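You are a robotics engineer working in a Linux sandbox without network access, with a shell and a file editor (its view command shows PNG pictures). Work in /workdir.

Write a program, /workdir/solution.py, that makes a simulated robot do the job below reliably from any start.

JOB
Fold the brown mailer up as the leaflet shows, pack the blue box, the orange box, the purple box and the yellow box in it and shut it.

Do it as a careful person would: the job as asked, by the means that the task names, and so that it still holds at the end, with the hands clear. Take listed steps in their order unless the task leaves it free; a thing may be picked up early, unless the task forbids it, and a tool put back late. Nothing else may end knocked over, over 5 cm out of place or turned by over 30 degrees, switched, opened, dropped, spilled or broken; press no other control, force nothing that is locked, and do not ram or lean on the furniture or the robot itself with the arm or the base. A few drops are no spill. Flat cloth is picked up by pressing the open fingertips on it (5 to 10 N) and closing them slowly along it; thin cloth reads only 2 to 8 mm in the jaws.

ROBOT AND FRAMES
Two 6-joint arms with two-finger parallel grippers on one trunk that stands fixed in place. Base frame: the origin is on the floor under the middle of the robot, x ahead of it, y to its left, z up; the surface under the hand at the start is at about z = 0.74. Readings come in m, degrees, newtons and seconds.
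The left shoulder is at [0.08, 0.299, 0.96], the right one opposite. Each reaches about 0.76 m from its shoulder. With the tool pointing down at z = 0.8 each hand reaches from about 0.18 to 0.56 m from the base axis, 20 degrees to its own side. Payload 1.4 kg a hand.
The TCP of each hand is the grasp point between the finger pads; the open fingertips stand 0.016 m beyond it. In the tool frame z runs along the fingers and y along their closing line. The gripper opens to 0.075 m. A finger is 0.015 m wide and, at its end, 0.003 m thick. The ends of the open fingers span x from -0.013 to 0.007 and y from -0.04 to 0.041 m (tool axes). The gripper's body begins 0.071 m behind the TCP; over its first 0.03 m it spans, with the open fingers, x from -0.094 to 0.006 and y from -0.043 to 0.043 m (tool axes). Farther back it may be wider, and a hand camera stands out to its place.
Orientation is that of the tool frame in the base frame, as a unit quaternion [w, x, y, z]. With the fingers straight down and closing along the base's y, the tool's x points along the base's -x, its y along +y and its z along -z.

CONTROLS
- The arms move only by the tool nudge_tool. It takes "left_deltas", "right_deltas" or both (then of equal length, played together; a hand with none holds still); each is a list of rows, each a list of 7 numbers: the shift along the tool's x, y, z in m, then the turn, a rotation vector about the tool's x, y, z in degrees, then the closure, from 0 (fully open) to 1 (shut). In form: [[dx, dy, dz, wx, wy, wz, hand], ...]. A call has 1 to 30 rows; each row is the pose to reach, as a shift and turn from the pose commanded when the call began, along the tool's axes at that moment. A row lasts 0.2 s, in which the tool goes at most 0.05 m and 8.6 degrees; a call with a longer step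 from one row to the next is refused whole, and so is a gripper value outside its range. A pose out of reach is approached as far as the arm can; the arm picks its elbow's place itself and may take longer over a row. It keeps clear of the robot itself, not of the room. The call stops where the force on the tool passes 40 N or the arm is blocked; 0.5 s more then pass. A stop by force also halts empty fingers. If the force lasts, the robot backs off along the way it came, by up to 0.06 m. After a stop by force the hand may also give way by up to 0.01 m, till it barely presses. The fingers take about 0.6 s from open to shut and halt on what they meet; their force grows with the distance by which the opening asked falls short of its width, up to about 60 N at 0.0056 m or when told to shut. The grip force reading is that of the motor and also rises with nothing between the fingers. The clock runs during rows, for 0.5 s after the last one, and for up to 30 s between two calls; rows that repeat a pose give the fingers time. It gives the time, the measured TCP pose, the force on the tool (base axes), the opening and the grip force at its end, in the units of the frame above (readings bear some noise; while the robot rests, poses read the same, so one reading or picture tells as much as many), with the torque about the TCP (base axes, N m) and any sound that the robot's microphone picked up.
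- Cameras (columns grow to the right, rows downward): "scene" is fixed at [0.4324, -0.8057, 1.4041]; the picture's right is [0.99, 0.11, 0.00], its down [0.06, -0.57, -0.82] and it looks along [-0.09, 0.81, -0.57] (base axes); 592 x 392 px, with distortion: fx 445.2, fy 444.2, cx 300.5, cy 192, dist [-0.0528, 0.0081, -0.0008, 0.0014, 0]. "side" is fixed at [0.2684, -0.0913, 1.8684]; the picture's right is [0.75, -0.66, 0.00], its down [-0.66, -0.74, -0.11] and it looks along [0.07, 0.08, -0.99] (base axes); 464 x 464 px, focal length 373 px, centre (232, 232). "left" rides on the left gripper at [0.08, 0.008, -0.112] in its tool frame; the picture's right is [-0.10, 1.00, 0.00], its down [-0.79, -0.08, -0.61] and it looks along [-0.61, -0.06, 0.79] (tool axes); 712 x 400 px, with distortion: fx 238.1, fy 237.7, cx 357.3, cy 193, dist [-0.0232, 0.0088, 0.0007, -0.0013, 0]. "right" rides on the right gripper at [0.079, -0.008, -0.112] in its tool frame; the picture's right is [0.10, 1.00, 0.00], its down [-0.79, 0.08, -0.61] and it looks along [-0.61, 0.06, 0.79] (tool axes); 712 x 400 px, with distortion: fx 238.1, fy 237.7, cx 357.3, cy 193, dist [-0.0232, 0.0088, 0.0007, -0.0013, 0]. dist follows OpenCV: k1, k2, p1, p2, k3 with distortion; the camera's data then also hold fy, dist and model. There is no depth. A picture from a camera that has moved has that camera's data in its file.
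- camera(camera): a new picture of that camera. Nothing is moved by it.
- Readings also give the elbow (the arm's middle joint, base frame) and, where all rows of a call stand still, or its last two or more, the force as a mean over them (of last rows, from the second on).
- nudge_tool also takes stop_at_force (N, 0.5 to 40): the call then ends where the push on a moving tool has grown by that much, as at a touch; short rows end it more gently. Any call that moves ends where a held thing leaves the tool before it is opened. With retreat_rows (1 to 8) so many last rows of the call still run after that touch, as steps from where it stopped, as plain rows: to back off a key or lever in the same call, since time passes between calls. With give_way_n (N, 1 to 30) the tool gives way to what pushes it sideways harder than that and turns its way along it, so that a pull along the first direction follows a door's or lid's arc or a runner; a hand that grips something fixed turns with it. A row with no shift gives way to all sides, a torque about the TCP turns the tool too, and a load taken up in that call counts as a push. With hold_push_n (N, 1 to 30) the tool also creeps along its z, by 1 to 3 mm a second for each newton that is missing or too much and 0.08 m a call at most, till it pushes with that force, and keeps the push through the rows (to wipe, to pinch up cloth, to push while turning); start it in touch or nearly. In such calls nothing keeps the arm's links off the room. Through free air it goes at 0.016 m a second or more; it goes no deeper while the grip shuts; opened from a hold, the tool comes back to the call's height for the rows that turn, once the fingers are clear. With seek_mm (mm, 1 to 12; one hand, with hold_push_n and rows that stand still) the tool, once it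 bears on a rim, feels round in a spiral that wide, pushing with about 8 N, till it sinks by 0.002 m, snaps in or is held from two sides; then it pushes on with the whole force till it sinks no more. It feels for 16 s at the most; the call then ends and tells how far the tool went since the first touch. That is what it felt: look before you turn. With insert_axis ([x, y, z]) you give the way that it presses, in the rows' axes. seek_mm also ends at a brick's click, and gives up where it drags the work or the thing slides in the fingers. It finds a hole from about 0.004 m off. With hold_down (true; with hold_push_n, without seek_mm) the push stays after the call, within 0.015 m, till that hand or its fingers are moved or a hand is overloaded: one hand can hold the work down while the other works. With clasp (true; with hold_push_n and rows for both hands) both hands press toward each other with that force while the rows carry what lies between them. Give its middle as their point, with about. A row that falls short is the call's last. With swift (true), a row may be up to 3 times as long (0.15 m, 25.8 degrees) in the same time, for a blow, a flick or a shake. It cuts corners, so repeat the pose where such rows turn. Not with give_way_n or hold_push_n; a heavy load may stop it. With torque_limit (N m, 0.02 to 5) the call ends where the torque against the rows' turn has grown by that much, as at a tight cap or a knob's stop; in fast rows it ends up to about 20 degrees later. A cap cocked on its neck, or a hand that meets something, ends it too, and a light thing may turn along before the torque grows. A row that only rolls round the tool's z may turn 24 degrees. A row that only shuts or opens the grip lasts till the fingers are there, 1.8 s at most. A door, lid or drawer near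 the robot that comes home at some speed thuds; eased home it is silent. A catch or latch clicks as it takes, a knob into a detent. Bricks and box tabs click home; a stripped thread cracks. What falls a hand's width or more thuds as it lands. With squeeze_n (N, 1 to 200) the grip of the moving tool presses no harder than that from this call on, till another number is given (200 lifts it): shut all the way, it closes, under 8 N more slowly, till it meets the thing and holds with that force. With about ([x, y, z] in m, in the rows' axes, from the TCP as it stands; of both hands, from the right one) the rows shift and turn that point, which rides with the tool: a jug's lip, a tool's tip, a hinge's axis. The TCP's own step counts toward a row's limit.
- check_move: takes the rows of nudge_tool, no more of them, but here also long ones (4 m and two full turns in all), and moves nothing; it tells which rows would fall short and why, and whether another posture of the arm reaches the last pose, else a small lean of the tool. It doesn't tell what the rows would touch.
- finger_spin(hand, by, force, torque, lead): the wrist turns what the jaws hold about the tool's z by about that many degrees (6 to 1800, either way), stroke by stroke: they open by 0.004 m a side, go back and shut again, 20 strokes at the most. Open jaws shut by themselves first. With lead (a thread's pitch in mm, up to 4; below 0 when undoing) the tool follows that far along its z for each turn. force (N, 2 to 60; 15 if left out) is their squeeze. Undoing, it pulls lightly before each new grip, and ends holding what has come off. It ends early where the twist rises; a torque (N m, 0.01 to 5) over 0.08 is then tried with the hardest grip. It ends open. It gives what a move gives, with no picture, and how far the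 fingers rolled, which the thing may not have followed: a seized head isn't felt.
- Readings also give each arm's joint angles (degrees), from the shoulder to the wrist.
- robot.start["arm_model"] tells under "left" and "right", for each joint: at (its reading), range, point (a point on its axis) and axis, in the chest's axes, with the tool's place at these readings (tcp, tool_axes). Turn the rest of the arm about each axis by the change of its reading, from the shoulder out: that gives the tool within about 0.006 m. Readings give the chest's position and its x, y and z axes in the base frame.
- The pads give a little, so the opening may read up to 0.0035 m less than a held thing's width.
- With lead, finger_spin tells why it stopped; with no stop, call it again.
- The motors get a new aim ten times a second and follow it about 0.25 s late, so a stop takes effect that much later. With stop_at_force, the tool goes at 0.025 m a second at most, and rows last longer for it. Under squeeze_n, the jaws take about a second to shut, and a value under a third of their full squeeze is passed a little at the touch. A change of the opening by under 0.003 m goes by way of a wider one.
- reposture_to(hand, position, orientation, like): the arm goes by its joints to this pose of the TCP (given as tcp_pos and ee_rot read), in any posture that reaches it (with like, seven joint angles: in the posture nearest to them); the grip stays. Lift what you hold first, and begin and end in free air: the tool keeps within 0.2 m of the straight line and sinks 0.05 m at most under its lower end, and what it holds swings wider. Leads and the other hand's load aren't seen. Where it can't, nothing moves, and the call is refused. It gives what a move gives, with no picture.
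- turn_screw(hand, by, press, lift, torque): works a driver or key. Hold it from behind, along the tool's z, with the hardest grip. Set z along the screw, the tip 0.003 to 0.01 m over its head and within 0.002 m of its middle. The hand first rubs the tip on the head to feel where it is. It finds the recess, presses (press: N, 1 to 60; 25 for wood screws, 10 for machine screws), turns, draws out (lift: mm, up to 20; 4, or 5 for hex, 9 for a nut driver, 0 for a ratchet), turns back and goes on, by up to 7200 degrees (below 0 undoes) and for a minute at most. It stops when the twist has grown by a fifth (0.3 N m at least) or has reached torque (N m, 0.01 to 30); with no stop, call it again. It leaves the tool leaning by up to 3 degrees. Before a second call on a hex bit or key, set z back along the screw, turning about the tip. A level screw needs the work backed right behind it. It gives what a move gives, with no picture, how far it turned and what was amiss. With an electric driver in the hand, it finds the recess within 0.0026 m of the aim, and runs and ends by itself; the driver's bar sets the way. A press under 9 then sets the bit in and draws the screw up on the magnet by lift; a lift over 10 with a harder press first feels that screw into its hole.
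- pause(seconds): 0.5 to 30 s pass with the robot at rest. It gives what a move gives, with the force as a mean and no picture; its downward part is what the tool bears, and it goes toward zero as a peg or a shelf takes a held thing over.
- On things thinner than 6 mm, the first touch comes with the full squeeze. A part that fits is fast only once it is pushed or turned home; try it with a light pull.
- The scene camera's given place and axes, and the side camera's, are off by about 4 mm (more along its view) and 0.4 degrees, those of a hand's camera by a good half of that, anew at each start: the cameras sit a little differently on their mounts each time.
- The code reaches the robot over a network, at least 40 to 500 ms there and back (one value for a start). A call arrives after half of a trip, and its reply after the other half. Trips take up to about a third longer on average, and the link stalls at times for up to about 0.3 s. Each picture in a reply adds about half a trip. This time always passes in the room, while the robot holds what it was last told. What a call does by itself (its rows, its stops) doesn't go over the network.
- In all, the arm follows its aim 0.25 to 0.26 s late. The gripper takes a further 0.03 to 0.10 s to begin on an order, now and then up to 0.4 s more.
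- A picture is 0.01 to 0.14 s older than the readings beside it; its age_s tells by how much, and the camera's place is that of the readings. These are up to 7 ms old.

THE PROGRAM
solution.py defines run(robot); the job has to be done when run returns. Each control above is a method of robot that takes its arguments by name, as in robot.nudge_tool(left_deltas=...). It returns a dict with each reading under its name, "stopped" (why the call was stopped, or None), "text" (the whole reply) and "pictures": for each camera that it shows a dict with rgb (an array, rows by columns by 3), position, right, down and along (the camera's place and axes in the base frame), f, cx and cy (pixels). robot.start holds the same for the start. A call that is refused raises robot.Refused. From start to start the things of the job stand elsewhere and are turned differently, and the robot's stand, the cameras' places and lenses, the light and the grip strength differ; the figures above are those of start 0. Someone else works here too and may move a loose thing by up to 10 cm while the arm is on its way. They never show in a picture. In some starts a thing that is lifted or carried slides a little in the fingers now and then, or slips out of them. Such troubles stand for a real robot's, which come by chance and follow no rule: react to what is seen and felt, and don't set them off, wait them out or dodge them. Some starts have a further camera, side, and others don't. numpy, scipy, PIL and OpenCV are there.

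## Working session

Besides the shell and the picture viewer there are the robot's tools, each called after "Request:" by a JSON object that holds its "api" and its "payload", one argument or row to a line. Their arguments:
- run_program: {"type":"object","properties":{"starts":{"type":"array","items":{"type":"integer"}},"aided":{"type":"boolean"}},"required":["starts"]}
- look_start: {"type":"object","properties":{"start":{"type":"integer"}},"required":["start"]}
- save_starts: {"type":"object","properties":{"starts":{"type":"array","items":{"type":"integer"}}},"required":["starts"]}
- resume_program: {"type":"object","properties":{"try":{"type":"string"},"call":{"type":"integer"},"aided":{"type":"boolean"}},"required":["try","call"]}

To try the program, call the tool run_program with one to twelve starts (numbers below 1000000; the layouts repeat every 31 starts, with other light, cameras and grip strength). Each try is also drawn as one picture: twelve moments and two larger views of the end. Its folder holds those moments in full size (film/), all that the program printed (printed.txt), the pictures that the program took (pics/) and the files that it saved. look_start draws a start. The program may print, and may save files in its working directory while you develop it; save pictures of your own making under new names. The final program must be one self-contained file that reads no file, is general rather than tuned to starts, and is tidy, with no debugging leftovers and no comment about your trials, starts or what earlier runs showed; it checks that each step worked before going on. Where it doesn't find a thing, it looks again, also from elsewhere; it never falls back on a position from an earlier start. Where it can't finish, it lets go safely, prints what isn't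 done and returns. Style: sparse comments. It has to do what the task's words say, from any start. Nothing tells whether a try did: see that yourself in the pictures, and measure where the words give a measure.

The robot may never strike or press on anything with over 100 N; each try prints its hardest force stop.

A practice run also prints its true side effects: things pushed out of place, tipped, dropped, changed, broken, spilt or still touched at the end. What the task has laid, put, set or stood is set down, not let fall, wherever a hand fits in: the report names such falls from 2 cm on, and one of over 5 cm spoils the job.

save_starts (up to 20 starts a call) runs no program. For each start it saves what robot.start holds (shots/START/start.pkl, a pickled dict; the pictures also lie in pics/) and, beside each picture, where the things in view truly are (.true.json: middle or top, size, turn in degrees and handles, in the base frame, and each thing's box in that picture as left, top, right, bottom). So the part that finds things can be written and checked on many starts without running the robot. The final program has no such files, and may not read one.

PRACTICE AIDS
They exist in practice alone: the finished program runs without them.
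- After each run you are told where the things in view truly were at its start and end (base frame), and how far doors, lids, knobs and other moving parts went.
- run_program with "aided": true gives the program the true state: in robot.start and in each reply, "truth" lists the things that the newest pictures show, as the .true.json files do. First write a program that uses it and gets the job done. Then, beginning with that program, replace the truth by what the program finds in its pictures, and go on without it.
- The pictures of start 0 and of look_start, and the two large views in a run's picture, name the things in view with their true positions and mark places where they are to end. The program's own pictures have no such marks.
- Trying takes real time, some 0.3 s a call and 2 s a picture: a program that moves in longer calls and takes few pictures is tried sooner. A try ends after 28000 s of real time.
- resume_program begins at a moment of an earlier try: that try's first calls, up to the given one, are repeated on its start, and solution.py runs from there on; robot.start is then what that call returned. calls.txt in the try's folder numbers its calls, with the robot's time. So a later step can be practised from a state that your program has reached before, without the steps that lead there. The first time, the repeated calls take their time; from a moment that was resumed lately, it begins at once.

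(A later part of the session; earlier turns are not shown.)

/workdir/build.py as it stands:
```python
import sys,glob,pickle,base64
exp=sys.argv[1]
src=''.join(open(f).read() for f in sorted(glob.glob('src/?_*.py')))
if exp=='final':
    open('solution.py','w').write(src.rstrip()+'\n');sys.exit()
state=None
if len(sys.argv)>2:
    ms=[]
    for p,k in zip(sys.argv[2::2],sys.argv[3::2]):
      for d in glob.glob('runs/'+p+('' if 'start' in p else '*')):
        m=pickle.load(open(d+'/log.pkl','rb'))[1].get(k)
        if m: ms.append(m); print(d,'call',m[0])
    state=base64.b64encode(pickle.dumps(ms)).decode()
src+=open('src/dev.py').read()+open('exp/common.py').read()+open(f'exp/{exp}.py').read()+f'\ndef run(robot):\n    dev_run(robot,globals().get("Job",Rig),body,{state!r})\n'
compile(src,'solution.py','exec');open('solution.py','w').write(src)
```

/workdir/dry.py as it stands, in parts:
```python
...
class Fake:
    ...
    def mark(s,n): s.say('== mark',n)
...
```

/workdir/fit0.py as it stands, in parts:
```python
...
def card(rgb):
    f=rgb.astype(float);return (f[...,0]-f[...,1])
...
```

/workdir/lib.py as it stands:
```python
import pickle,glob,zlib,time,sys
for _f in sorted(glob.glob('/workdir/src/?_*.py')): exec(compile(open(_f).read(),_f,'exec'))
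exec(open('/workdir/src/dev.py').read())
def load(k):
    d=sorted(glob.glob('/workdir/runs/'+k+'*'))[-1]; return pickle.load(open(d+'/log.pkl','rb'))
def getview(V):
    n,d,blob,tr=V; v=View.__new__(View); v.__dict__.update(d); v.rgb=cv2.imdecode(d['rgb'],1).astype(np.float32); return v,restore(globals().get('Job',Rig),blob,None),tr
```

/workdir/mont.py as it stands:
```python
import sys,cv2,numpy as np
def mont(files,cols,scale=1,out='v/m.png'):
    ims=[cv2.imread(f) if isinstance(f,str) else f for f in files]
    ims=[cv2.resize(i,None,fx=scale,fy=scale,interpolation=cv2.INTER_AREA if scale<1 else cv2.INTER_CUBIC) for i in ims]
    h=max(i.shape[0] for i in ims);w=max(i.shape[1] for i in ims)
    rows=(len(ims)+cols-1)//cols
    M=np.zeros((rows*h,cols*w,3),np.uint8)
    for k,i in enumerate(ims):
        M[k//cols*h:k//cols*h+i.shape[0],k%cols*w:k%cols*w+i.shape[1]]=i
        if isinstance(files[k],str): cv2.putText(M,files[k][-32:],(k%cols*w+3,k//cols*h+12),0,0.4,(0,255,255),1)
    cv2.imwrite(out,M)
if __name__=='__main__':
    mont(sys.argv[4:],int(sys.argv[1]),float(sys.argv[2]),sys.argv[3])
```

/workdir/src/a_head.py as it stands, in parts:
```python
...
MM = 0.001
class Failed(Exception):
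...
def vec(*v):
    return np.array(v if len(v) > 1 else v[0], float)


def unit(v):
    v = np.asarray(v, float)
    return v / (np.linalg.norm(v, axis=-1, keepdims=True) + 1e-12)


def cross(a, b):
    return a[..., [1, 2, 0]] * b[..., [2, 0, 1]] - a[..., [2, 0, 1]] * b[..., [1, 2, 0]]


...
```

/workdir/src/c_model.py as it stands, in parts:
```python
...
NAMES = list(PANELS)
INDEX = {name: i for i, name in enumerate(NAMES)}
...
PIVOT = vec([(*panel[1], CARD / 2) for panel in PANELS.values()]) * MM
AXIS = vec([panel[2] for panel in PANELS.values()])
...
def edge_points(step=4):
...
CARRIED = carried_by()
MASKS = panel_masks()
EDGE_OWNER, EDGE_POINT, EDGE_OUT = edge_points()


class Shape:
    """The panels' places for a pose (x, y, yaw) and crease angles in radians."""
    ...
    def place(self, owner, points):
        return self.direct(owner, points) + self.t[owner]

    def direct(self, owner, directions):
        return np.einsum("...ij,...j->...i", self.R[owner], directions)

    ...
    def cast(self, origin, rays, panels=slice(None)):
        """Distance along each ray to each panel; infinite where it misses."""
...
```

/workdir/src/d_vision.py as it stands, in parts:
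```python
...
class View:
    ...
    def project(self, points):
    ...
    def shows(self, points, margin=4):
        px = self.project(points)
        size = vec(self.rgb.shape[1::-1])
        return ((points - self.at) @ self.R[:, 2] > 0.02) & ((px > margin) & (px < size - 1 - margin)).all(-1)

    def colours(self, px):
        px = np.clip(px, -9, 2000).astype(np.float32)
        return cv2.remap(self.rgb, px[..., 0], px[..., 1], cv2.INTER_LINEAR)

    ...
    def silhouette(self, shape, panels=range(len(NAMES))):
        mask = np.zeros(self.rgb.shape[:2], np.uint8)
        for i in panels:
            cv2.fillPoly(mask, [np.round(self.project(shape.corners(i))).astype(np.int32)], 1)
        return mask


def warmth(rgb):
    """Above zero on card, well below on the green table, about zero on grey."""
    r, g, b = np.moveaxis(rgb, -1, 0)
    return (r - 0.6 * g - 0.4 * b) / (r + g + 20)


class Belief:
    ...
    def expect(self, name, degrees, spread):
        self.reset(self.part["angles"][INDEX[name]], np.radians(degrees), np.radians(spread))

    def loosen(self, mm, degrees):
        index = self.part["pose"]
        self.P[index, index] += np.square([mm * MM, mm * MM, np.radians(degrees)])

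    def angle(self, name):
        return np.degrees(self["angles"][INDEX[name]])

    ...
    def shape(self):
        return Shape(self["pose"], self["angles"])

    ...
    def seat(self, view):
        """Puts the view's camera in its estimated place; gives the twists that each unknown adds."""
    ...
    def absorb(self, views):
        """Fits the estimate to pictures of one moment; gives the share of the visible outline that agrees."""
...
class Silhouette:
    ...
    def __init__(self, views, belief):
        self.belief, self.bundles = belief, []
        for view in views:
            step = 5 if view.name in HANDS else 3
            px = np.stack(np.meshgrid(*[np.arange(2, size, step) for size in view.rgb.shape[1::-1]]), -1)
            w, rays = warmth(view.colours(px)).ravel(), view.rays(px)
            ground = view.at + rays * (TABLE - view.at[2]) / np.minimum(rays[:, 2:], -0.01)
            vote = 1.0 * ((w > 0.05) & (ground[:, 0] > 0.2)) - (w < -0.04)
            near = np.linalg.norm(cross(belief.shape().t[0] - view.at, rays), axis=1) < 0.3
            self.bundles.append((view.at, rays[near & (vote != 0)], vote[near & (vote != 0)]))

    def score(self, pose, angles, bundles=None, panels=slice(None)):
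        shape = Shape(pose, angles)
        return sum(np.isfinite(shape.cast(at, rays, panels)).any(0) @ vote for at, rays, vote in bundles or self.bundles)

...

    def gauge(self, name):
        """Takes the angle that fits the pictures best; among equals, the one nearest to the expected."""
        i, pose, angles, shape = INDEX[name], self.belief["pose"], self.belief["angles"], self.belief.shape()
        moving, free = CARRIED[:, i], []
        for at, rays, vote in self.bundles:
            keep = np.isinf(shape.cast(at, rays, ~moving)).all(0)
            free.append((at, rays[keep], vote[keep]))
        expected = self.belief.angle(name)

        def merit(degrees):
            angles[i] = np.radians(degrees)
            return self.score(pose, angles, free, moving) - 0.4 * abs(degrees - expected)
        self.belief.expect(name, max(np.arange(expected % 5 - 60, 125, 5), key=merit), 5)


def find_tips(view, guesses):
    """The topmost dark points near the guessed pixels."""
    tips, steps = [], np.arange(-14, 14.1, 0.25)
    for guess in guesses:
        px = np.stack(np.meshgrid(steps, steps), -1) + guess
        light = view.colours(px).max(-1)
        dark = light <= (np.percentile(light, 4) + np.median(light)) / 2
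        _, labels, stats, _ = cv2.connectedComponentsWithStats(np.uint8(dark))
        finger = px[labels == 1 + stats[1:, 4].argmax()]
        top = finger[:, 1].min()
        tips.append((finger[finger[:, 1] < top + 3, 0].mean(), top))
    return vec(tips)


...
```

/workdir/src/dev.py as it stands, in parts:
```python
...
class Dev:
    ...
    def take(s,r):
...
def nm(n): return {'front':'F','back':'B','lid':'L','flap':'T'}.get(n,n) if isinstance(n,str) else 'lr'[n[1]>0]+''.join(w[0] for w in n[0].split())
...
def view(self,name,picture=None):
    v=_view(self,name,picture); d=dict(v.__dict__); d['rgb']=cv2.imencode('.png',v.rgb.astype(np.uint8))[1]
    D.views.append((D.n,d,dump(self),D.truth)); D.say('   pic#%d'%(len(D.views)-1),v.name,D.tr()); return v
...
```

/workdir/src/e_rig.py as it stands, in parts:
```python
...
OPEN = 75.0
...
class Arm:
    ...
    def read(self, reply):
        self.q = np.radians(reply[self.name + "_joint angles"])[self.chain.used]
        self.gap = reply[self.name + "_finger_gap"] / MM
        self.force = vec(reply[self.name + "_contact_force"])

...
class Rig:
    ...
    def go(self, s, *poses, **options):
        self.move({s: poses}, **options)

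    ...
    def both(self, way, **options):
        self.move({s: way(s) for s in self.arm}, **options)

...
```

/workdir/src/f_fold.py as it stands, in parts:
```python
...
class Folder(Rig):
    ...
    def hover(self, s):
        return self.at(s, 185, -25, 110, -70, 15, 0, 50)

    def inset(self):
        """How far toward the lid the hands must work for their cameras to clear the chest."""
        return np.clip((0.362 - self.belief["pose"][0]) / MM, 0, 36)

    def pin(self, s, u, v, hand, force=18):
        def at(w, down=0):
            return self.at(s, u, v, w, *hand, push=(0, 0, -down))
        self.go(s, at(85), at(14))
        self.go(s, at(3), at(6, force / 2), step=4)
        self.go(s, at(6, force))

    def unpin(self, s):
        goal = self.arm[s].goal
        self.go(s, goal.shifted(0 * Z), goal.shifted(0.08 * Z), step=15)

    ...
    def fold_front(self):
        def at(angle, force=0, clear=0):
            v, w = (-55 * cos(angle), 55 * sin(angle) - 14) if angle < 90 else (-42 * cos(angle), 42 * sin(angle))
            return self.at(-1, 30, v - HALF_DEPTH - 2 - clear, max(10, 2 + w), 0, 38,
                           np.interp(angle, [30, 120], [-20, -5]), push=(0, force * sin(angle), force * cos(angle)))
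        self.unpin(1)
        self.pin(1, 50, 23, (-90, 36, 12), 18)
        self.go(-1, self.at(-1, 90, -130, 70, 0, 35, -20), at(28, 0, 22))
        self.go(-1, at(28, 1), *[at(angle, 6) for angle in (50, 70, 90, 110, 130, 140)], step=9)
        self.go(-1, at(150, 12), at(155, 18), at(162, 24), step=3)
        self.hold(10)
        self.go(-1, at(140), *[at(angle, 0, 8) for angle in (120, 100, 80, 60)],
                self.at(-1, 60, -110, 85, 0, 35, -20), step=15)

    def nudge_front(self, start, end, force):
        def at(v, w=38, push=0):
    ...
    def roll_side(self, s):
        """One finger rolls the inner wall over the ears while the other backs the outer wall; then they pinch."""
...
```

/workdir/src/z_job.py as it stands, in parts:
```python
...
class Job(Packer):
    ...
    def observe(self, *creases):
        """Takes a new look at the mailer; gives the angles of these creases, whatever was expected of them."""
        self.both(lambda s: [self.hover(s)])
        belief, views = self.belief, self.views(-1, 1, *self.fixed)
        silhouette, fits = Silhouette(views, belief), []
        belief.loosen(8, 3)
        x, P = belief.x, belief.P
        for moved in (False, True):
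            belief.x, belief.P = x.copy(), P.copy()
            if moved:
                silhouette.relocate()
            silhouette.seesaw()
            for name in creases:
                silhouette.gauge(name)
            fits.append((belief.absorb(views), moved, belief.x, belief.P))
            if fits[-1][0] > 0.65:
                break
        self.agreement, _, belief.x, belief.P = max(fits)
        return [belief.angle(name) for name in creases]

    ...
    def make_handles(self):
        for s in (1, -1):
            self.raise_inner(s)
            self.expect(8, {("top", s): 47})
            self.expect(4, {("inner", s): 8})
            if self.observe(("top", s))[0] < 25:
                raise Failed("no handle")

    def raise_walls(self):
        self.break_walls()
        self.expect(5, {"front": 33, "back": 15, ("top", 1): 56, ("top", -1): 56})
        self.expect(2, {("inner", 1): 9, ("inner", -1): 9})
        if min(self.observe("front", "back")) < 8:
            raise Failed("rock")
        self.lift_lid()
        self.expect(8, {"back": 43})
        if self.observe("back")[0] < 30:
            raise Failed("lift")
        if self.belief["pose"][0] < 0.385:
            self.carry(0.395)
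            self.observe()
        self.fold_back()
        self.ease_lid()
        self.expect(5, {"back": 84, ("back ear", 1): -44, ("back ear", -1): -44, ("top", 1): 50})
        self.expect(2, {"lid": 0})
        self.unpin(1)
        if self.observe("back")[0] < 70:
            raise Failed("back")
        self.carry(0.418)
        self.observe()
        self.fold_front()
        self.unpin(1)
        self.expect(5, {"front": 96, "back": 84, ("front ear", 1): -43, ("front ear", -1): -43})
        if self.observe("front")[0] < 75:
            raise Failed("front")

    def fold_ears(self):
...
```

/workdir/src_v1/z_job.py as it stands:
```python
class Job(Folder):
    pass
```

Request:
{"api": "resume_program", "payload": {
  "try": "082_start14",
  "call": 156,
  "aided": true
}}

```text
start 14: the program ran to its end; ended at 641 s after 157 calls; force stops 0; side effects: none; picture: runs/084_start14/film.png
truly, at the start (base frame, m): brown mailer middle [0.457, 0.137, 0.741], turned -77.0 degrees; blue box middle [0.676, 0.428, 0.757], turned -152.0 degrees; brown mailer inside top [0.461, 0.137, 0.743], turned -77.0 degrees; orange box middle [0.489, 0.507, 0.754], turned 141.0 degrees; purple box middle [0.376, -0.104, 0.754], turned 103.0 degrees; yellow box middle [0.615, -0.133, 0.751], turned 7.0 degrees; brown mailer left front ear middle [0.349, 0.24, 0.741], turned to -0.0 degrees (shut 90.0, open 0.0); brown mailer left inner wall middle [0.415, 0.324, 0.741], turned to 0.0 degrees (shut 90.0, open 0.0); brown mailer left wall top middle [0.421, 0.295, 0.741], turned to 0.0 degrees (shut 90.0, open 0.0); brown mailer left outer wall middle [0.428, 0.264, 0.741], turned to -0.0 degrees (shut 90.0, open 0.0); brown mailer front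 wall middle [0.375, 0.118, 0.741], turned to 0.0 degrees (shut 90.0, open 0.0); brown mailer left back ear middle [0.51, 0.276, 0.741], turned to 0.0 degrees (shut 90.0, open 0.0); brown mailer back wall middle [0.539, 0.155, 0.741], turned to -0.0 degrees (shut 90.0, open 0.0); brown mailer right front ear middle [0.403, -0.003, 0.741], turned to -0.0 degrees (shut 90.0, open 0.0); brown mailer left lid wing middle [0.596, 0.283, 0.741], turned to 0.0 degrees (shut 90.0, open 0.0); brown mailer right outer wall middle [0.485, 0.009, 0.741], turned to -0.0 degrees (shut 90.0, open 0.0)
truly, at the end (base frame, m): brown mailer middle [0.403, 0.0, 0.741], turned -90.0 degrees; blue box middle [0.372, 0.451, 0.757], turned -149.0 degrees; brown mailer inside top [0.407, 0.0, 0.743], turned -90.0 degrees; orange box middle [0.489, 0.507, 0.754], turned 141.0 degrees; purple box middle [0.486, -0.447, 0.754], turned -180.0 degrees; yellow box middle [0.371, -0.447, 0.751], turned 0.0 degrees; brown mailer left inner wall middle [0.403, 0.123, 0.799], turned to 62.0 degrees (shut 90.0, open 0.0); brown mailer left wall top middle [0.403, 0.145, 0.781], turned to 43.1 degrees (shut 90.0, open 0.0); brown mailer right inner wall middle [0.404, -0.172, 0.772], turned to 11.7 degrees (shut 90.0, open 0.0); brown mailer left lid wing middle [0.461, 0.112, 0.853], turned to 0.1 degrees (shut 90.0, open 0.0); brown mailer right lid wing middle [0.461, -0.112, 0.853], turned to 0.0 degrees (shut 90.0, open 0.0); brown mailer left front ear middle [0.361, 0.108, 0.773], turned to 69.8 degrees (shut 90.0, open 0.0); brown mailer right front ear middle [0.363, -0.103, 0.774], turned to 82.9 degrees (shut 90.0, open 0.0); brown mailer left outer wall middle [0.403, 0.124, 0.76], turned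 to 40.9 degrees (shut 90.0, open 0.0); brown mailer right wall top middle [0.404, -0.16, 0.745], turned to 56.2 degrees (shut 90.0, open 0.0); brown mailer right outer wall middle [0.404, -0.131, 0.742], turned to 0.1 degrees (shut 90.0, open 0.0)
truly, parts that move: brown mailer left front ear turns from 90 (shut) to 0 (open) degrees: -0 at the start, -1.1 to 137.7 on the way, 69.8 at the end; brown mailer left inner wall turns from 90 (shut) to 0 (open) degrees: 0 at the start, -7.7 to 112.6 on the way, 62 at the end; brown mailer left wall top turns from 90 (shut) to 0 (open) degrees: 0 at the start, 0 to 94.3 on the way, 43.1 at the end; brown mailer left outer wall turns from 90 (shut) to 0 (open) degrees: -0 at the start, -0.1 to 90.5 on the way, 40.9 at the end; brown mailer front wall turns from 90 (shut) to 0 (open) degrees: 0 at the start, 0 to 134.2 on the way, 72.6 at the end; brown mailer left back ear turns from 90 (shut) to 0 (open) degrees: 0 at the start, -78.8 to 151.4 on the way, 88.4 at the end; brown mailer back wall turns from 90 (shut) to 0 (open) degrees: -0 at the start, -0 to 162.6 on the way, 89.3 at the end; brown mailer right front ear turns from 90 (shut) to 0 (open) degrees: -0 at the start, -1.1 to 142.8 on the way, 82.9 at the end
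```

```bash
cd /workdir; ./all 60
```

```text
### runs/084_start14
164 break_walls M(-1 -3 -1) B14 F34 lt56 ri4 rt56
  169 obs#3 0.89 M(0 3 0) li+7
176 lift_lid M(0 1 0) B31
  181 obs#7 0.80 M(0 0 0) li+7
191 fold_back M(0 -1 0) B99 lbe-44 rbe-44 rt51
193 ease_lid M(1 -1 0) B82
  199 obs#11 0.75 M(0 0 0) li+7 ri+5
204 carry 0 M(-10 4 0) ri12 rt56
  209 obs#15 0.70 M(-1 0 0) lt-5 li+7 rt-10
218 fold_front M(-5 12 -6) B85 F72
  224 obs#19 0.58 M(-1 2 0) F+51 lfe-41 li+7 rfe-40 rt-10
229 carry 0 M(0 2 0) 
  234 obs#23 0.60 M(-1 1 0) F+52 lfe-42 li+6 rfe-40 rt-10
242 fold_ear 1 back ear M(-1 1 0) rbe84
246 fold_ear 1 front ear M(-1 1 0) F66 rfe83
  252 obs#27 0.73 M(0 0 0) lfe-41 li+6 rt-9
260 fold_ear -1 back ear M(0 0 0) B77 lbe88
264 fold_ear -1 front ear M(0 0 0) lfe80
  270 obs#31 0.68 M(0 0 0) lfe+5 li+7 rt-9
279 square_walls M(0 0 0) B92 F73
  285 obs#35 0.71 M(0 1 0) lfe+5 li+7 rt-9
294 raise_outer -1 M(0 1 0) lo43 lt42
303 roll_side -1 M(0 0 0) li62 lo51 lt40
307 press_side -1 M(0 0 0) B89 lfe70 lo41 lt43
  313 obs#39 0.47 M(0 1 0) F+12 lfe+20 lo+49 lt+39 li+36 rt-8
EXC Failed('a side wall did not click home') [('body', 1682), ('roll_sides', 1509)]
06:59:25
```

```bash
cd /workdir; ./fl 0 200 218 130; ./fl 0 271 307 110; cat sh.py ev.py
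```

```text
200 L(-172 9 80.2)e(1 0 0)F(-1 0 1)g70 R(173 8 80.2)e(0 -1 0)F(0 2 0)g70 
201 L(-166 12 25.7)e(-7 3 4)F(-3 -2 4)g2 R(151 16 37.9)e(-8 7 16)F(3 -3 11)g2 M(-8 8 2 y0) li5 lt87 ri17 rt72
202 L(-158 38 25.6)e(-1 -1 0)F(0 0 0)g2 R(160 45 38.1)e(1 -1 0)F(0 0 0)g2 M(1 35 2 y1) lo4 lt83 ri15 ro2
203 L(-159 37 25.2)e(-2 -1 -1)F(0 0 1)g30 R(161 45 38.1)e(1 -1 0)F(0 1 1)g30 li3 lt71 ri12 rt62
204 L(-173 10 78.1)e(0 1 -2)F(0 0 -3)g70 R(171 9 78.6)e(-2 0 -1)F(1 -1 -2)g70 M(-8 7 1 y0) lo1 lt56 rt56
205 L(-184 -23 112.0)e(1 2 2)F(-1 -3 0)g50 R(184 -26 109.2)e(-1 -1 -1)F(0 -2 -1)g50 
210 R(194 -32 187.6)e(0 -1 -2)F(-1 0 -1)g50 M(1 2 1 y0) 
211 R(50 21 12.9)e(0 -2 -1)F(0 0 2)g0 
212 R(48 21 5.4)e(-2 -2 -1)F(-2 1 7)g0 
213 R(48 20 5.8)e(-2 -3 0)F(-1 1 11)g0 
214 L(-28 -129 14.5)e(2 0 1)F(-1 0 2)g0 
215 L(-34 -25 27.3)e(-4 2 -2)F(-2 -7 7)g0 M(-3 13 1 y-6) B85 F134
216 L(-43 -44 5.9)e(-13 -26 -9)F(0 -11 27)g0 F107
218 L(-61 -109 83.3)e(-1 1 -2)F(0 2 2)g0 BL84 F72
271 R(37 -5 13.1)e(2 -2 -1)F(0 1 2)g30 
272 R(37 -5 7.0)e(2 -2 1)F(-2 0 8)g30 
273 R(35 -5 8.1)e(0 -2 2)F(-1 2 14)g30 
274 L(-64 100 154.6)e(0 -1 -1)F(1 -7 1)g0 B92 BL94 L1
275 L(-187 119 154.6)e(-2 1 0)F(3 -9 0)g0 
276 L(-186 -25 110.0)e(-1 0 0)F(1 4 0)g50 
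277 L(-80 -90 37.3)e(0 -2 -1)F(0 0 2)g0 
278 L(-81 -89 36.9)e(-1 -1 -1)F(1 3 -2)g0 F73
279 L(-80 -86 89.4)e(0 2 -1)F(0 0 -3)g0 
280 R(36 -2 83.5)e(1 1 -3)F(0 1 -2)g30 BL92
281 L(-186 -25 109.3)e(-1 0 -1)F(0 -1 0)g50 R(186 -27 107.4)e(1 -2 -3)F(-1 0 0)g50 
286 R(41 -3 15.2)e(1 0 1)F(0 0 2)g30 
287 R(38 -5 7.6)e(-2 -2 2)F(-2 2 6)g30 
288 R(39 -4 8.2)e(-1 -1 2)F(-1 0 14)g30 
289 L(-173 9 20.8)e(0 -2 -1)F(0 0 3)g71 
290 L(-158 11 25.4)e(1 5 3)F(-2 -2 2)g2 li4 lt84
291 L(-105 10 79.9)e(-1 4 3)F(-5 0 0)g2 lfe87 li-8 lo84 lt14
293 L(-143 12 62.8)e(0 6 2)F(3 2 1)g2 lfe80 li2 lo43 lt45
294 L(-146 4 109.7)e(-3 -2 -1)F(-2 -2 -2)g50 lt42
295 L(-172 2 72.4)e(-2 -2 -3)F(0 -1 2)g50 
296 L(-58 11 56.6)e(8 7 12)F(1 0 7)g51 F71 lbe91 lfe103 li62 lo90
297 L(-70 11 37.8)e(12 7 10)F(-4 -2 7)g31 lfe89 li111 lt27
298 L(-74 11 37.8)e(26 7 10)F(1 0 4)g28 lt29
299 L(-70 11 40.1)e(30 7 12)F(2 -1 5)g32 li105 lo89 lt31
300 L(-70 13 39.2)e(30 9 15)F(1 -2 19)g32 F73 lt33
301 L(-71 12 36.8)e(29 8 19)F(-1 -7 11)g32 lt35
302 L(-82 4 80.2)e(3 0 -5)F(0 -2 1)g30 lbe88 lfe80 li62 lo51 lt40 stopped in row 4 (left hand): the held thing
303 L(-84 5 82.0)e(1 1 -3)F(-1 1 -2)g30 R(39 -5 8.0)e(-1 -2 2)F(-1 -1 19)g30 
304 L(-99 -1 65.7)e(-1 -1 -2)F(-1 -2 2)g0 B89 BL89 li67 lo46 lt47
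305 L(-97 1 65.5)e(1 1 6)F(-1 -1 13)g0 
306 L(-106 -3 59.3)e(-8 -3 -1)F(-1 1 27)g0 F75 lfe68 li69 lo38
307 L(-105 1 74.6)e(-7 1 -10)F(0 0 -2)g0 F73 lfe70 li62 lo41 lt43
import sys,glob,pickle,cv2,numpy as np
from mont import mont
d=sorted(glob.glob('runs/'+sys.argv[1].replace('.','')+'*'))[-1];V=pickle.load(open(d+'/log.pkl','rb'))[2];ims=[]
for k in sys.argv[4:]:
    n,v,_,_=V[int(k)];im=cv2.imdecode(v['rgb'],1)[...,::-1].copy()
    if v['name'] in('scene','side'):
        import zlib;x=pickle.loads(zlib.decompress(V[int(k)][2]))['belief'][1]['x'];c=(np.r_[x[:2],.8]-v['told_at'])@v['told_R'];u=c[:2]/c[2]*v['focal']+v['centre'];z=c[2]/v['focal'][0]/.0009
        im=cv2.warpAffine(im,np.array([[z,0,280-z*u[0]],[0,z,200-z*u[1]]]),(560,400),flags=cv2.INTER_CUBIC)
    else: im=im[:,76:636].copy()
    cv2.putText(im,'#%s call %d'%(k,n),(3,14),0,.5,(0,255,255),1);ims.append(im)
mont(ims,int(sys.argv[2]),float(sys.argv[3]),'v/a.png')
from lib import *
from mont import mont
def overlay(v,B):
    im=np.ascontiguousarray(v.rgb[...,::-1].astype(np.uint8)); B.seat(v); sh=B.shape()
    for n,o in enumerate(OUTLINE):
        P=sh.place(n,np.c_[o,0*o[:,0]+1.5]*MM); P=np.vstack([np.linspace(a,b,12) for a,b in zip(P,np.roll(P,-1,0))])
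        ok=v.shows(P)&(sh.cast(v.at,unit(P-v.at)).min(0)>np.linalg.norm(P-v.at,axis=1)-.004)
        for p in v.project(P)[ok]: cv2.circle(im,tuple((p*8).astype(int)),7,(255,0,255),-1,cv2.LINE_AA,3)
    return im
if __name__=='__main__':
    L=load(sys.argv[1]); ims=[]
    for i in map(int,sys.argv[2:]):
        v,r,tr=getview(L[2][i]); B=r.belief; B.loosen(5,2)
        A={}
        for l in L[0]:
            if l[0]<=L[2][i][0]:
                for t in l[3]['truth']:
                    if 'now' in t: A[SHORT[t['name'][13:]]]=t['now']
                    if t['name']=='brown mailer': M=t
        for n in NAMES[1:]: B.expect(n,A.get(nm(n),B.angle(n)),4)
        k=B.absorb(v); print(i,v.name,k,(B.x[:2]-M['centre'][:2])*1000,np.degrees(B.x[2])-M['yaw'],' '.join('%s%+.0f(%.0f)'%(nm(n),B.angle(n)-A.get(nm(n),0),B.spread(n)) for n in NAMES[1:] if B.spread(n)<3))
        ims.append(overlay(v,B))
    mont(ims,2,.9,'v/a.png')
```

```bash
cd /workdir; cat lib.py; python3 sh.py 084 3 .8 12 13 14 16 17 18
```

```text
import pickle,glob,zlib,time,sys
for _f in sorted(glob.glob('/workdir/src/?_*.py')): exec(compile(open(_f).read(),_f,'exec'))
exec(open('/workdir/src/dev.py').read())
def load(k):
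    d=sorted(glob.glob('/workdir/runs/'+k+'*'))[-1]; return pickle.load(open(d+'/log.pkl','rb'))
def getview(V):
    n,d,blob,tr=V; v=View.__new__(View); v.__dict__.update(d); v.rgb=cv2.imdecode(d['rgb'],1).astype(np.float32); return v,restore(globals().get('Job',Rig),blob,None),tr
```

View /workdir/v/a.png

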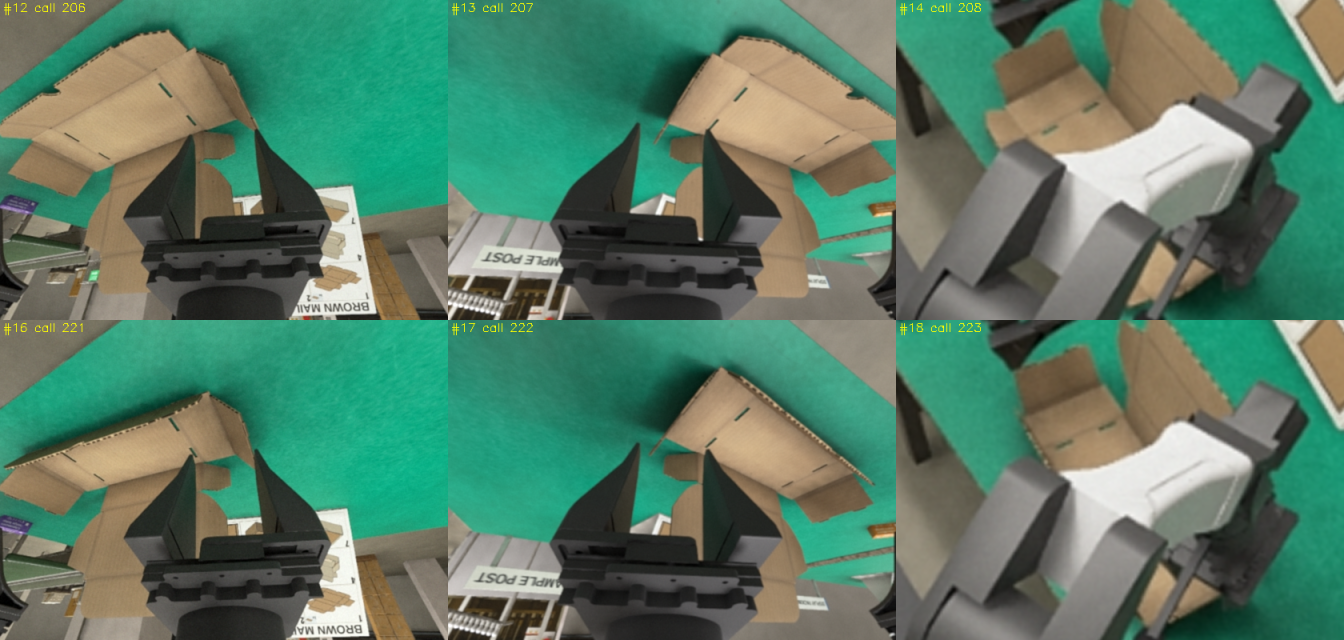

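```bash
cd /workdir; cat > t12.py <<'E'
from lib import *
def truth_at(L,n):
    d=Dev.__new__(Dev); d.T={}; A={}
    for l in L[0]:
        if l[0]<=n: d.take(l[3]); A.update(d.A)
    return A,d.T
def groups(L):
    G=[]
    for V in L[2]:
        if G and V[0]-G[-1][-1][0]<=2: G[-1].append(V)
        else: G.append([V])
    return G
def contrast(view,shape,i):
    mine=EDGE_OWNER==i
    mine&=np.linalg.norm(cross(EDGE_POINT-PIVOT[i],AXIS[i]),axis=1)>.012
    P=shape.place(i,EDGE_POINT[mine]); along=shape.direct(i,cross(EDGE_OUT[mine],Z))
    seen=view.shows(P)&(shape.cast(view.at,unit(P-view.at)).min(0)>np.linalg.norm(P-view.at,axis=1)-.004)
    if not seen.any(): return 0
    P,along=P[seen],along[seen]
    px=view.project(P); t=unit(view.project(P+1e-3*along)-px); n=t[:,::-1]*[1,-1]
    rgb=view.colours(px[:,None]+n[:,None]*np.arange(-2.5,2.6,1)[:,None])
    w=warmth(rgb); light=np.log(rgb[...,0]+10)
    clear=(abs(w[:,0])>.04)&(abs(w[:,-1])>.04)
    return (clear*(np.minimum(np.ptp(light,axis=1),.4)*(w.max(1)>.05)-.15)).sum()
if __name__=='__main__':
    L=load(sys.argv[1])
    for g in groups(L):
        vs=[getview(V)[0] for V in g]; r=getview(g[0])[1]; B=r.belief; A,T=truth_at(L,g[-1][0])
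        for n in NAMES[1:]: B.expect(n,A.get(nm(n),B.angle(n)),2)
        B.expect('base',T['brown mailer']['tilt'],1)
        B.loosen(8,3); k=B.absorb(vs); o=[]
        for n in NAMES[1:]:
            i=INDEX[n]; ang=B['angles']; c=np.arange(-60,130,2.5); sc=[]
            for a in c:
                ang[i]=np.radians(a); sh=Shape(B['pose'],ang); sc.append(sum(contrast(v,sh,i) for v in vs[:2]))
            sc=vec(sc); b=sc.argmax(); t=A.get(nm(n),0)
            if n[0] not in('top','wing','outer'): o.append('%s%.0f%+.0f(%.0f/%.0f)'%(nm(n),t,c[b]-t,sc[b],sc[abs(c-c[b])>12].max()))
        print(g[-1][0],'%.2f'%k,*o)
E
python3 t12.py 084
```

```text
169 0.88 F34-2(21/3) B14-74(0/0) L0-42(8/1) T0+0(14/3) lfe1-1(6/-3) lbe0+2(10/1) li1+1(13/5) rfe0-0(7/-1) rbe0-0(10/-0) ri4+3(13/2)
181 0.82 F33-1(16/7) B31+97(1/0) L1-56(3/-0) T0-50(4/2) lfe1+2(6/-3) lbe0-3(10/4) li1-1(14/4) rfe0+2(6/-1) rbe0+2(10/4) ri4-2(14/4)
199 0.74 F33-1(15/7) B82-129(17/11) L-2-1(1/-6) T-1+4(1/1) lfe1+2(7/-3) lbe-44-3(7/4) li1-1(14/4) rfe1+2(6/-1) rbe-44-3(6/5) ri3-0(15/3)
209 0.73 F33-1(21/4) B82-129(16/10) L-2-1(-3/-3) T-1+4(2/0) lfe1-1(7/-3) lbe-44-4(7/6) li1-1(14/3) rfe1-1(8/-4) rbe-44-1(6/5) ri12-2(11/5)
224 0.78 F72+0(26/-7) B85-128(9/9) L-1-2(1/-4) T-1+4(1/1) lfe-1+1(4/-3) lbe-44-1(7/4) li1-1(14/5) rfe-1+1(8/-1) rbe-45+10(7/5) ri12-2(11/3)
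234 0.78 F72+0(30/-5) B85-133(22/20) L-1+1(-2/-6) T-1+11(0/-1) lfe-1-1(8/-4) lbe-44-1(7/4) li1-1(14/5) rfe-1-1(10/-2) rbe-44-3(7/4) ri12-2(13/5)
252 0.79 F66-1(29/-5) B83-131(15/2) L-1+1(1/-6) T-1+4(1/0) lfe-1-2(4/-3) lbe-44-1(7/6) li1-1(14/4) rfe83-3(6/2) rbe84-2(4/1) ri12-2(13/4)
270 0.73 F68-0(28/-7) B77-125(12/5) L-0+8(1/-4) T-1+1(2/-0) lfe80-2(9/6) lbe88-1(7/1) li1-1(14/3) rfe83-0(7/3) rbe84+1(6/2) ri12-2(13/3)
285 0.75 F72+0(28/-5) B92-139(20/0) L1+122(-0/-5) T-1+3(-2/-3) lfe80+0(9/7) lbe88-1(8/1) li1-1(14/4) rfe83-83(8/7) rbe84-2(5/3) ri12-2(12/4)
313 0.79 F72+0(25/-5) B89-137(15/2) L0+127(-2/-4) T-1+6(-1/-2) lfe70+3(4/2) lbe88+4(5/4) li62-2(10/1) rfe83-83(9/7) rbe84+4(4/3) ri12-2(13/4)
```

```bash
cd /workdir; python3 - <<'E'
s=open('src/d_vision.py').read()
a=s.index('    def gauge(self, name):'); b=s.index('def find_tips')
s=s[:a]+'''    def gauge(self, name, unknown=()):
        """Takes the angle that fits the pictures best; among equals, the one nearest to the expected."""
        i, pose, angles, shape = INDEX[name], self.belief["pose"], self.belief["angles"], self.belief.shape()
        moving, free = CARRIED[:, i] & [other not in unknown for other in NAMES], []
        for at, rays, vote in self.bundles:
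            keep = np.isinf(shape.cast(at, rays, ~CARRIED[:, i])).all(0)
            free.append((at, rays[keep], vote[keep]))
        expected = self.belief.angle(name)

        def merit(degrees):
            angles[i] = np.radians(degrees)
            edges = sum(contrast(view, Shape(pose, angles), moving) for view in self.views)
            return self.score(pose, angles, free, moving) + 8 * edges - 0.4 * abs(degrees - expected)
        self.belief.expect(name, max(np.arange(expected % 3 - 60, 125, 3), key=merit), 3)


def contrast(view, shape, panels):
    """How clearly the picture shows the cut edges of these panels, also against other card."""
    chosen = panels[EDGE_OWNER] & EDGE_CUT
    points = shape.place(EDGE_OWNER[chosen], EDGE_POINT[chosen])
    along = shape.direct(EDGE_OWNER[chosen], cross(EDGE_OUT[chosen], Z))
    reach = np.linalg.norm(points - view.at, axis=1)
    seen = view.shows(points) & (shape.cast(view.at, unit(points - view.at)).min(0) > reach - 0.004)
    px = view.project(points)
    normal = unit(view.project(points + MM * along) - px)[:, ::-1] * [1, -1]
    rgb = view.colours(px[:, None] + normal[:, None] * np.arange(-2.5, 3)[:, None])
    w = warmth(rgb)
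    step = np.minimum(np.ptp(np.log(rgb[..., 0] + 10), axis=1), 0.4) * (w.max(1) > 0.05)
    return (step - 0.15) @ (seen & (abs(w[:, [0, -1]]) > 0.04).all(1))


'''+s[b:]
s=s.replace("self.belief, self.bundles = belief, []","self.belief, self.views, self.bundles = belief, views, []")
open('src/d_vision.py','w').write(s)
s=open('src/c_model.py').read()
s=s.replace('''EDGE_OWNER, EDGE_POINT, EDGE_OUT = edge_points()
''','''EDGE_OWNER, EDGE_POINT, EDGE_OUT = edge_points()
EDGE_CUT = ~MASKS.any(0)[tuple((EDGE_POINT / MM + 1.3 * EDGE_OUT + 300.5).astype(int).T[1::-1])]
''')
open('src/c_model.py','w').write(s)
s=open('src/z_job.py').read()
s=s.replace('''        self.both(lambda s: [self.hover(s)])
        belief, views = self.belief, self.views(-1, 1, *self.fixed)
''','''        belief, views = self.belief, []
        for stand in (self.lookout, self.hover):
            self.both(lambda s: [self.hover(s), stand(s)])
            views += self.views(-1, 1)
''')
s=s.replace('''            for name in creases:
                silhouette.gauge(name)''','''            for i, name in enumerate(creases):
                silhouette.gauge(name, creases[i + 1:])''')
s=s.replace('''        self.fold_front()
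        self.unpin(1)
        self.expect(5, {"front": 96, "back": 84, ("front ear", 1): -43, ("front ear", -1): -43})
        if self.observe("front")[0] < 75:
            raise Failed("front")
''','''        for _ in range(3):
            self.fold_front()
            self.expect(5, {"front": 96, "back": 84, ("front ear", 1): -43, ("front ear", -1): -43})
            if self.observe("front", ("front ear", 1), ("front ear", -1))[0] > 89:
                break
''')
open('src/z_job.py','w').write(s)
s=open('src/f_fold.py').read()
s=s.replace('''    def inset(self):''','''    def lookout(self, s):
        return self.at(s, 160, -10, 165, 0, 28, 0, OPEN)

    def inset(self):''')
s=s.replace('''        self.unpin(1)
        self.pin(1, 50, 23, (-90, 36, 12), 18)
        self.go(-1, self.at(-1, 90, -130, 70, 0, 35, -20), at(28, 0, 22))
        self.go(-1, at(28, 1), *[at(angle, 6) for angle in (50, 70, 90, 110, 130, 140)], step=9)
''','''        start = self.belief.angle("front") - 5
        self.pin(1, 50, 23, (-90, 36, 12), 18)
        self.go(-1, self.at(-1, 90, -130, 70, 0, 35, -20), at(start, 0, 22))
        self.go(-1, at(start, 1), *[at(angle, 6) for angle in (50, 70, 90, 110, 130, 140) if angle > start + 15], step=9)
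''')
s=s.replace('''                self.at(-1, 60, -110, 85, 0, 35, -20), step=15)
''','''                self.at(-1, 60, -110, 85, 0, 35, -20), step=15)
        self.unpin(1)
''')
open('src/f_fold.py','w').write(s)
E
cat > t12.py <<'E'
from lib import *
def truth_at(L,n):
    d=Dev.__new__(Dev); d.T={}; A={}
    for l in L[0]:
        if l[0]<=n: d.take(l[3]); A.update(d.A)
    return A,d.T
def groups(L):
    G=[]
    for V in L[2]:
        if G and V[0]-G[-1][-1][0]<=2: G[-1].append(V)
        else: G.append([V])
    return G
if __name__=='__main__':
    L=load(sys.argv[1])
    for g in groups(L)[4:]:
        vs=[getview(V)[0] for V in g][:2]; r=getview(g[0])[1]; B=r.belief; A,T=truth_at(L,g[-1][0])
        it=iter([vs,[]]); r.both=lambda *a:0; r.views=lambda *a:next(it)
        for v in vs: B.seat(v)
        t=time.time(); r.observe("front",("front ear",1),("front ear",-1),("back ear",1),("back ear",-1))
        print(g[-1][0],'%.1fs %.2f'%(time.time()-t,r.agreement),*['%s%.0f%+.0f'%(nm(n),A.get(nm(n),0),B.angle(n)-A.get(nm(n),0)) for n in NAMES[1:] if abs(B.angle(n)-A.get(nm(n),0))>4])
E
python3 t12.py 084; python3 -c "
from lib import *
print({nm(n):(int((EDGE_OWNER==i).sum()),int(EDGE_CUT[EDGE_OWNER==i].sum())) for i,n in enumerate(NAMES)})"
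```

```text
224 1.7s 0.62 lbe-44+15 lt55-5 li1+7 rt56-10
234 0.8s 0.72 lt56-5 li1+6 rbe-44+12 rt56-10 ri12-4
252 0.7s 0.69 lt56-5 li1+6 rt56-10 ri12-4
270 1.6s 0.63 lt55-4 li1+7 rt56-9 ri12-5
285 0.6s 0.67 lt55-4 li1+7 rt56-9 ri12-5
313 1.5s 0.57 lfe70-19 lbe88+5 lo41+49 lt43+39 li62+36 rfe83-13 rbe84-5 rt56-8 ri12-5
{'base': (158, 0), 'F': (126, 50), 'B': (126, 4), 'L': (146, 8), 'T': (99, 56), 'lfe': (45, 33), 'lbe': (45, 22), 'lo': (82, 6), 'lt': (54, 2), 'li': (63, 37), 'lw': (61, 36), 'rfe': (45, 33), 'rbe': (45, 22), 'ro': (82, 6), 'rt': (54, 2), 'ri': (63, 37), 'rw': (61, 36)}
```

```bash
cd /workdir; python3 - <<'E'
s=open('src/z_job.py').read()
s=s.replace('''self.expect(4, {("inner", s): 8})''','''self.expect(4, {("inner", s): 4})''').replace('''self.expect(2, {("inner", 1): 9, ("inner", -1): 9})''','''self.expect(2, {("inner", 1): 5, ("inner", -1): 5})''')
open('src/z_job.py','w').write(s)
E
cat > exp/d1.py <<'E'
def body(r):
    def obs(*c):
        for st in(r.lookout,r.hover): r.both(lambda s:[r.hover(s),st(s)])
        return [r.belief.angle(n) for n in c]
    r.observe=obs
    for n in ['make_handles','raise_walls','fold_ears','roll_sides','fold_lid','shut']:
        def rs(s): Job.roll_side(r,s); r.heard='click click'
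        r.roll_side=rs; D.warn=0
        getattr(r,n)(); D.mark(n)
E
python3 dry.py d1 .33 0 -90 | grep "obs\|Error\|shut"; python3 build.py j3
```

```text
147 obs:3 Rh:T 7
== mark shut
```

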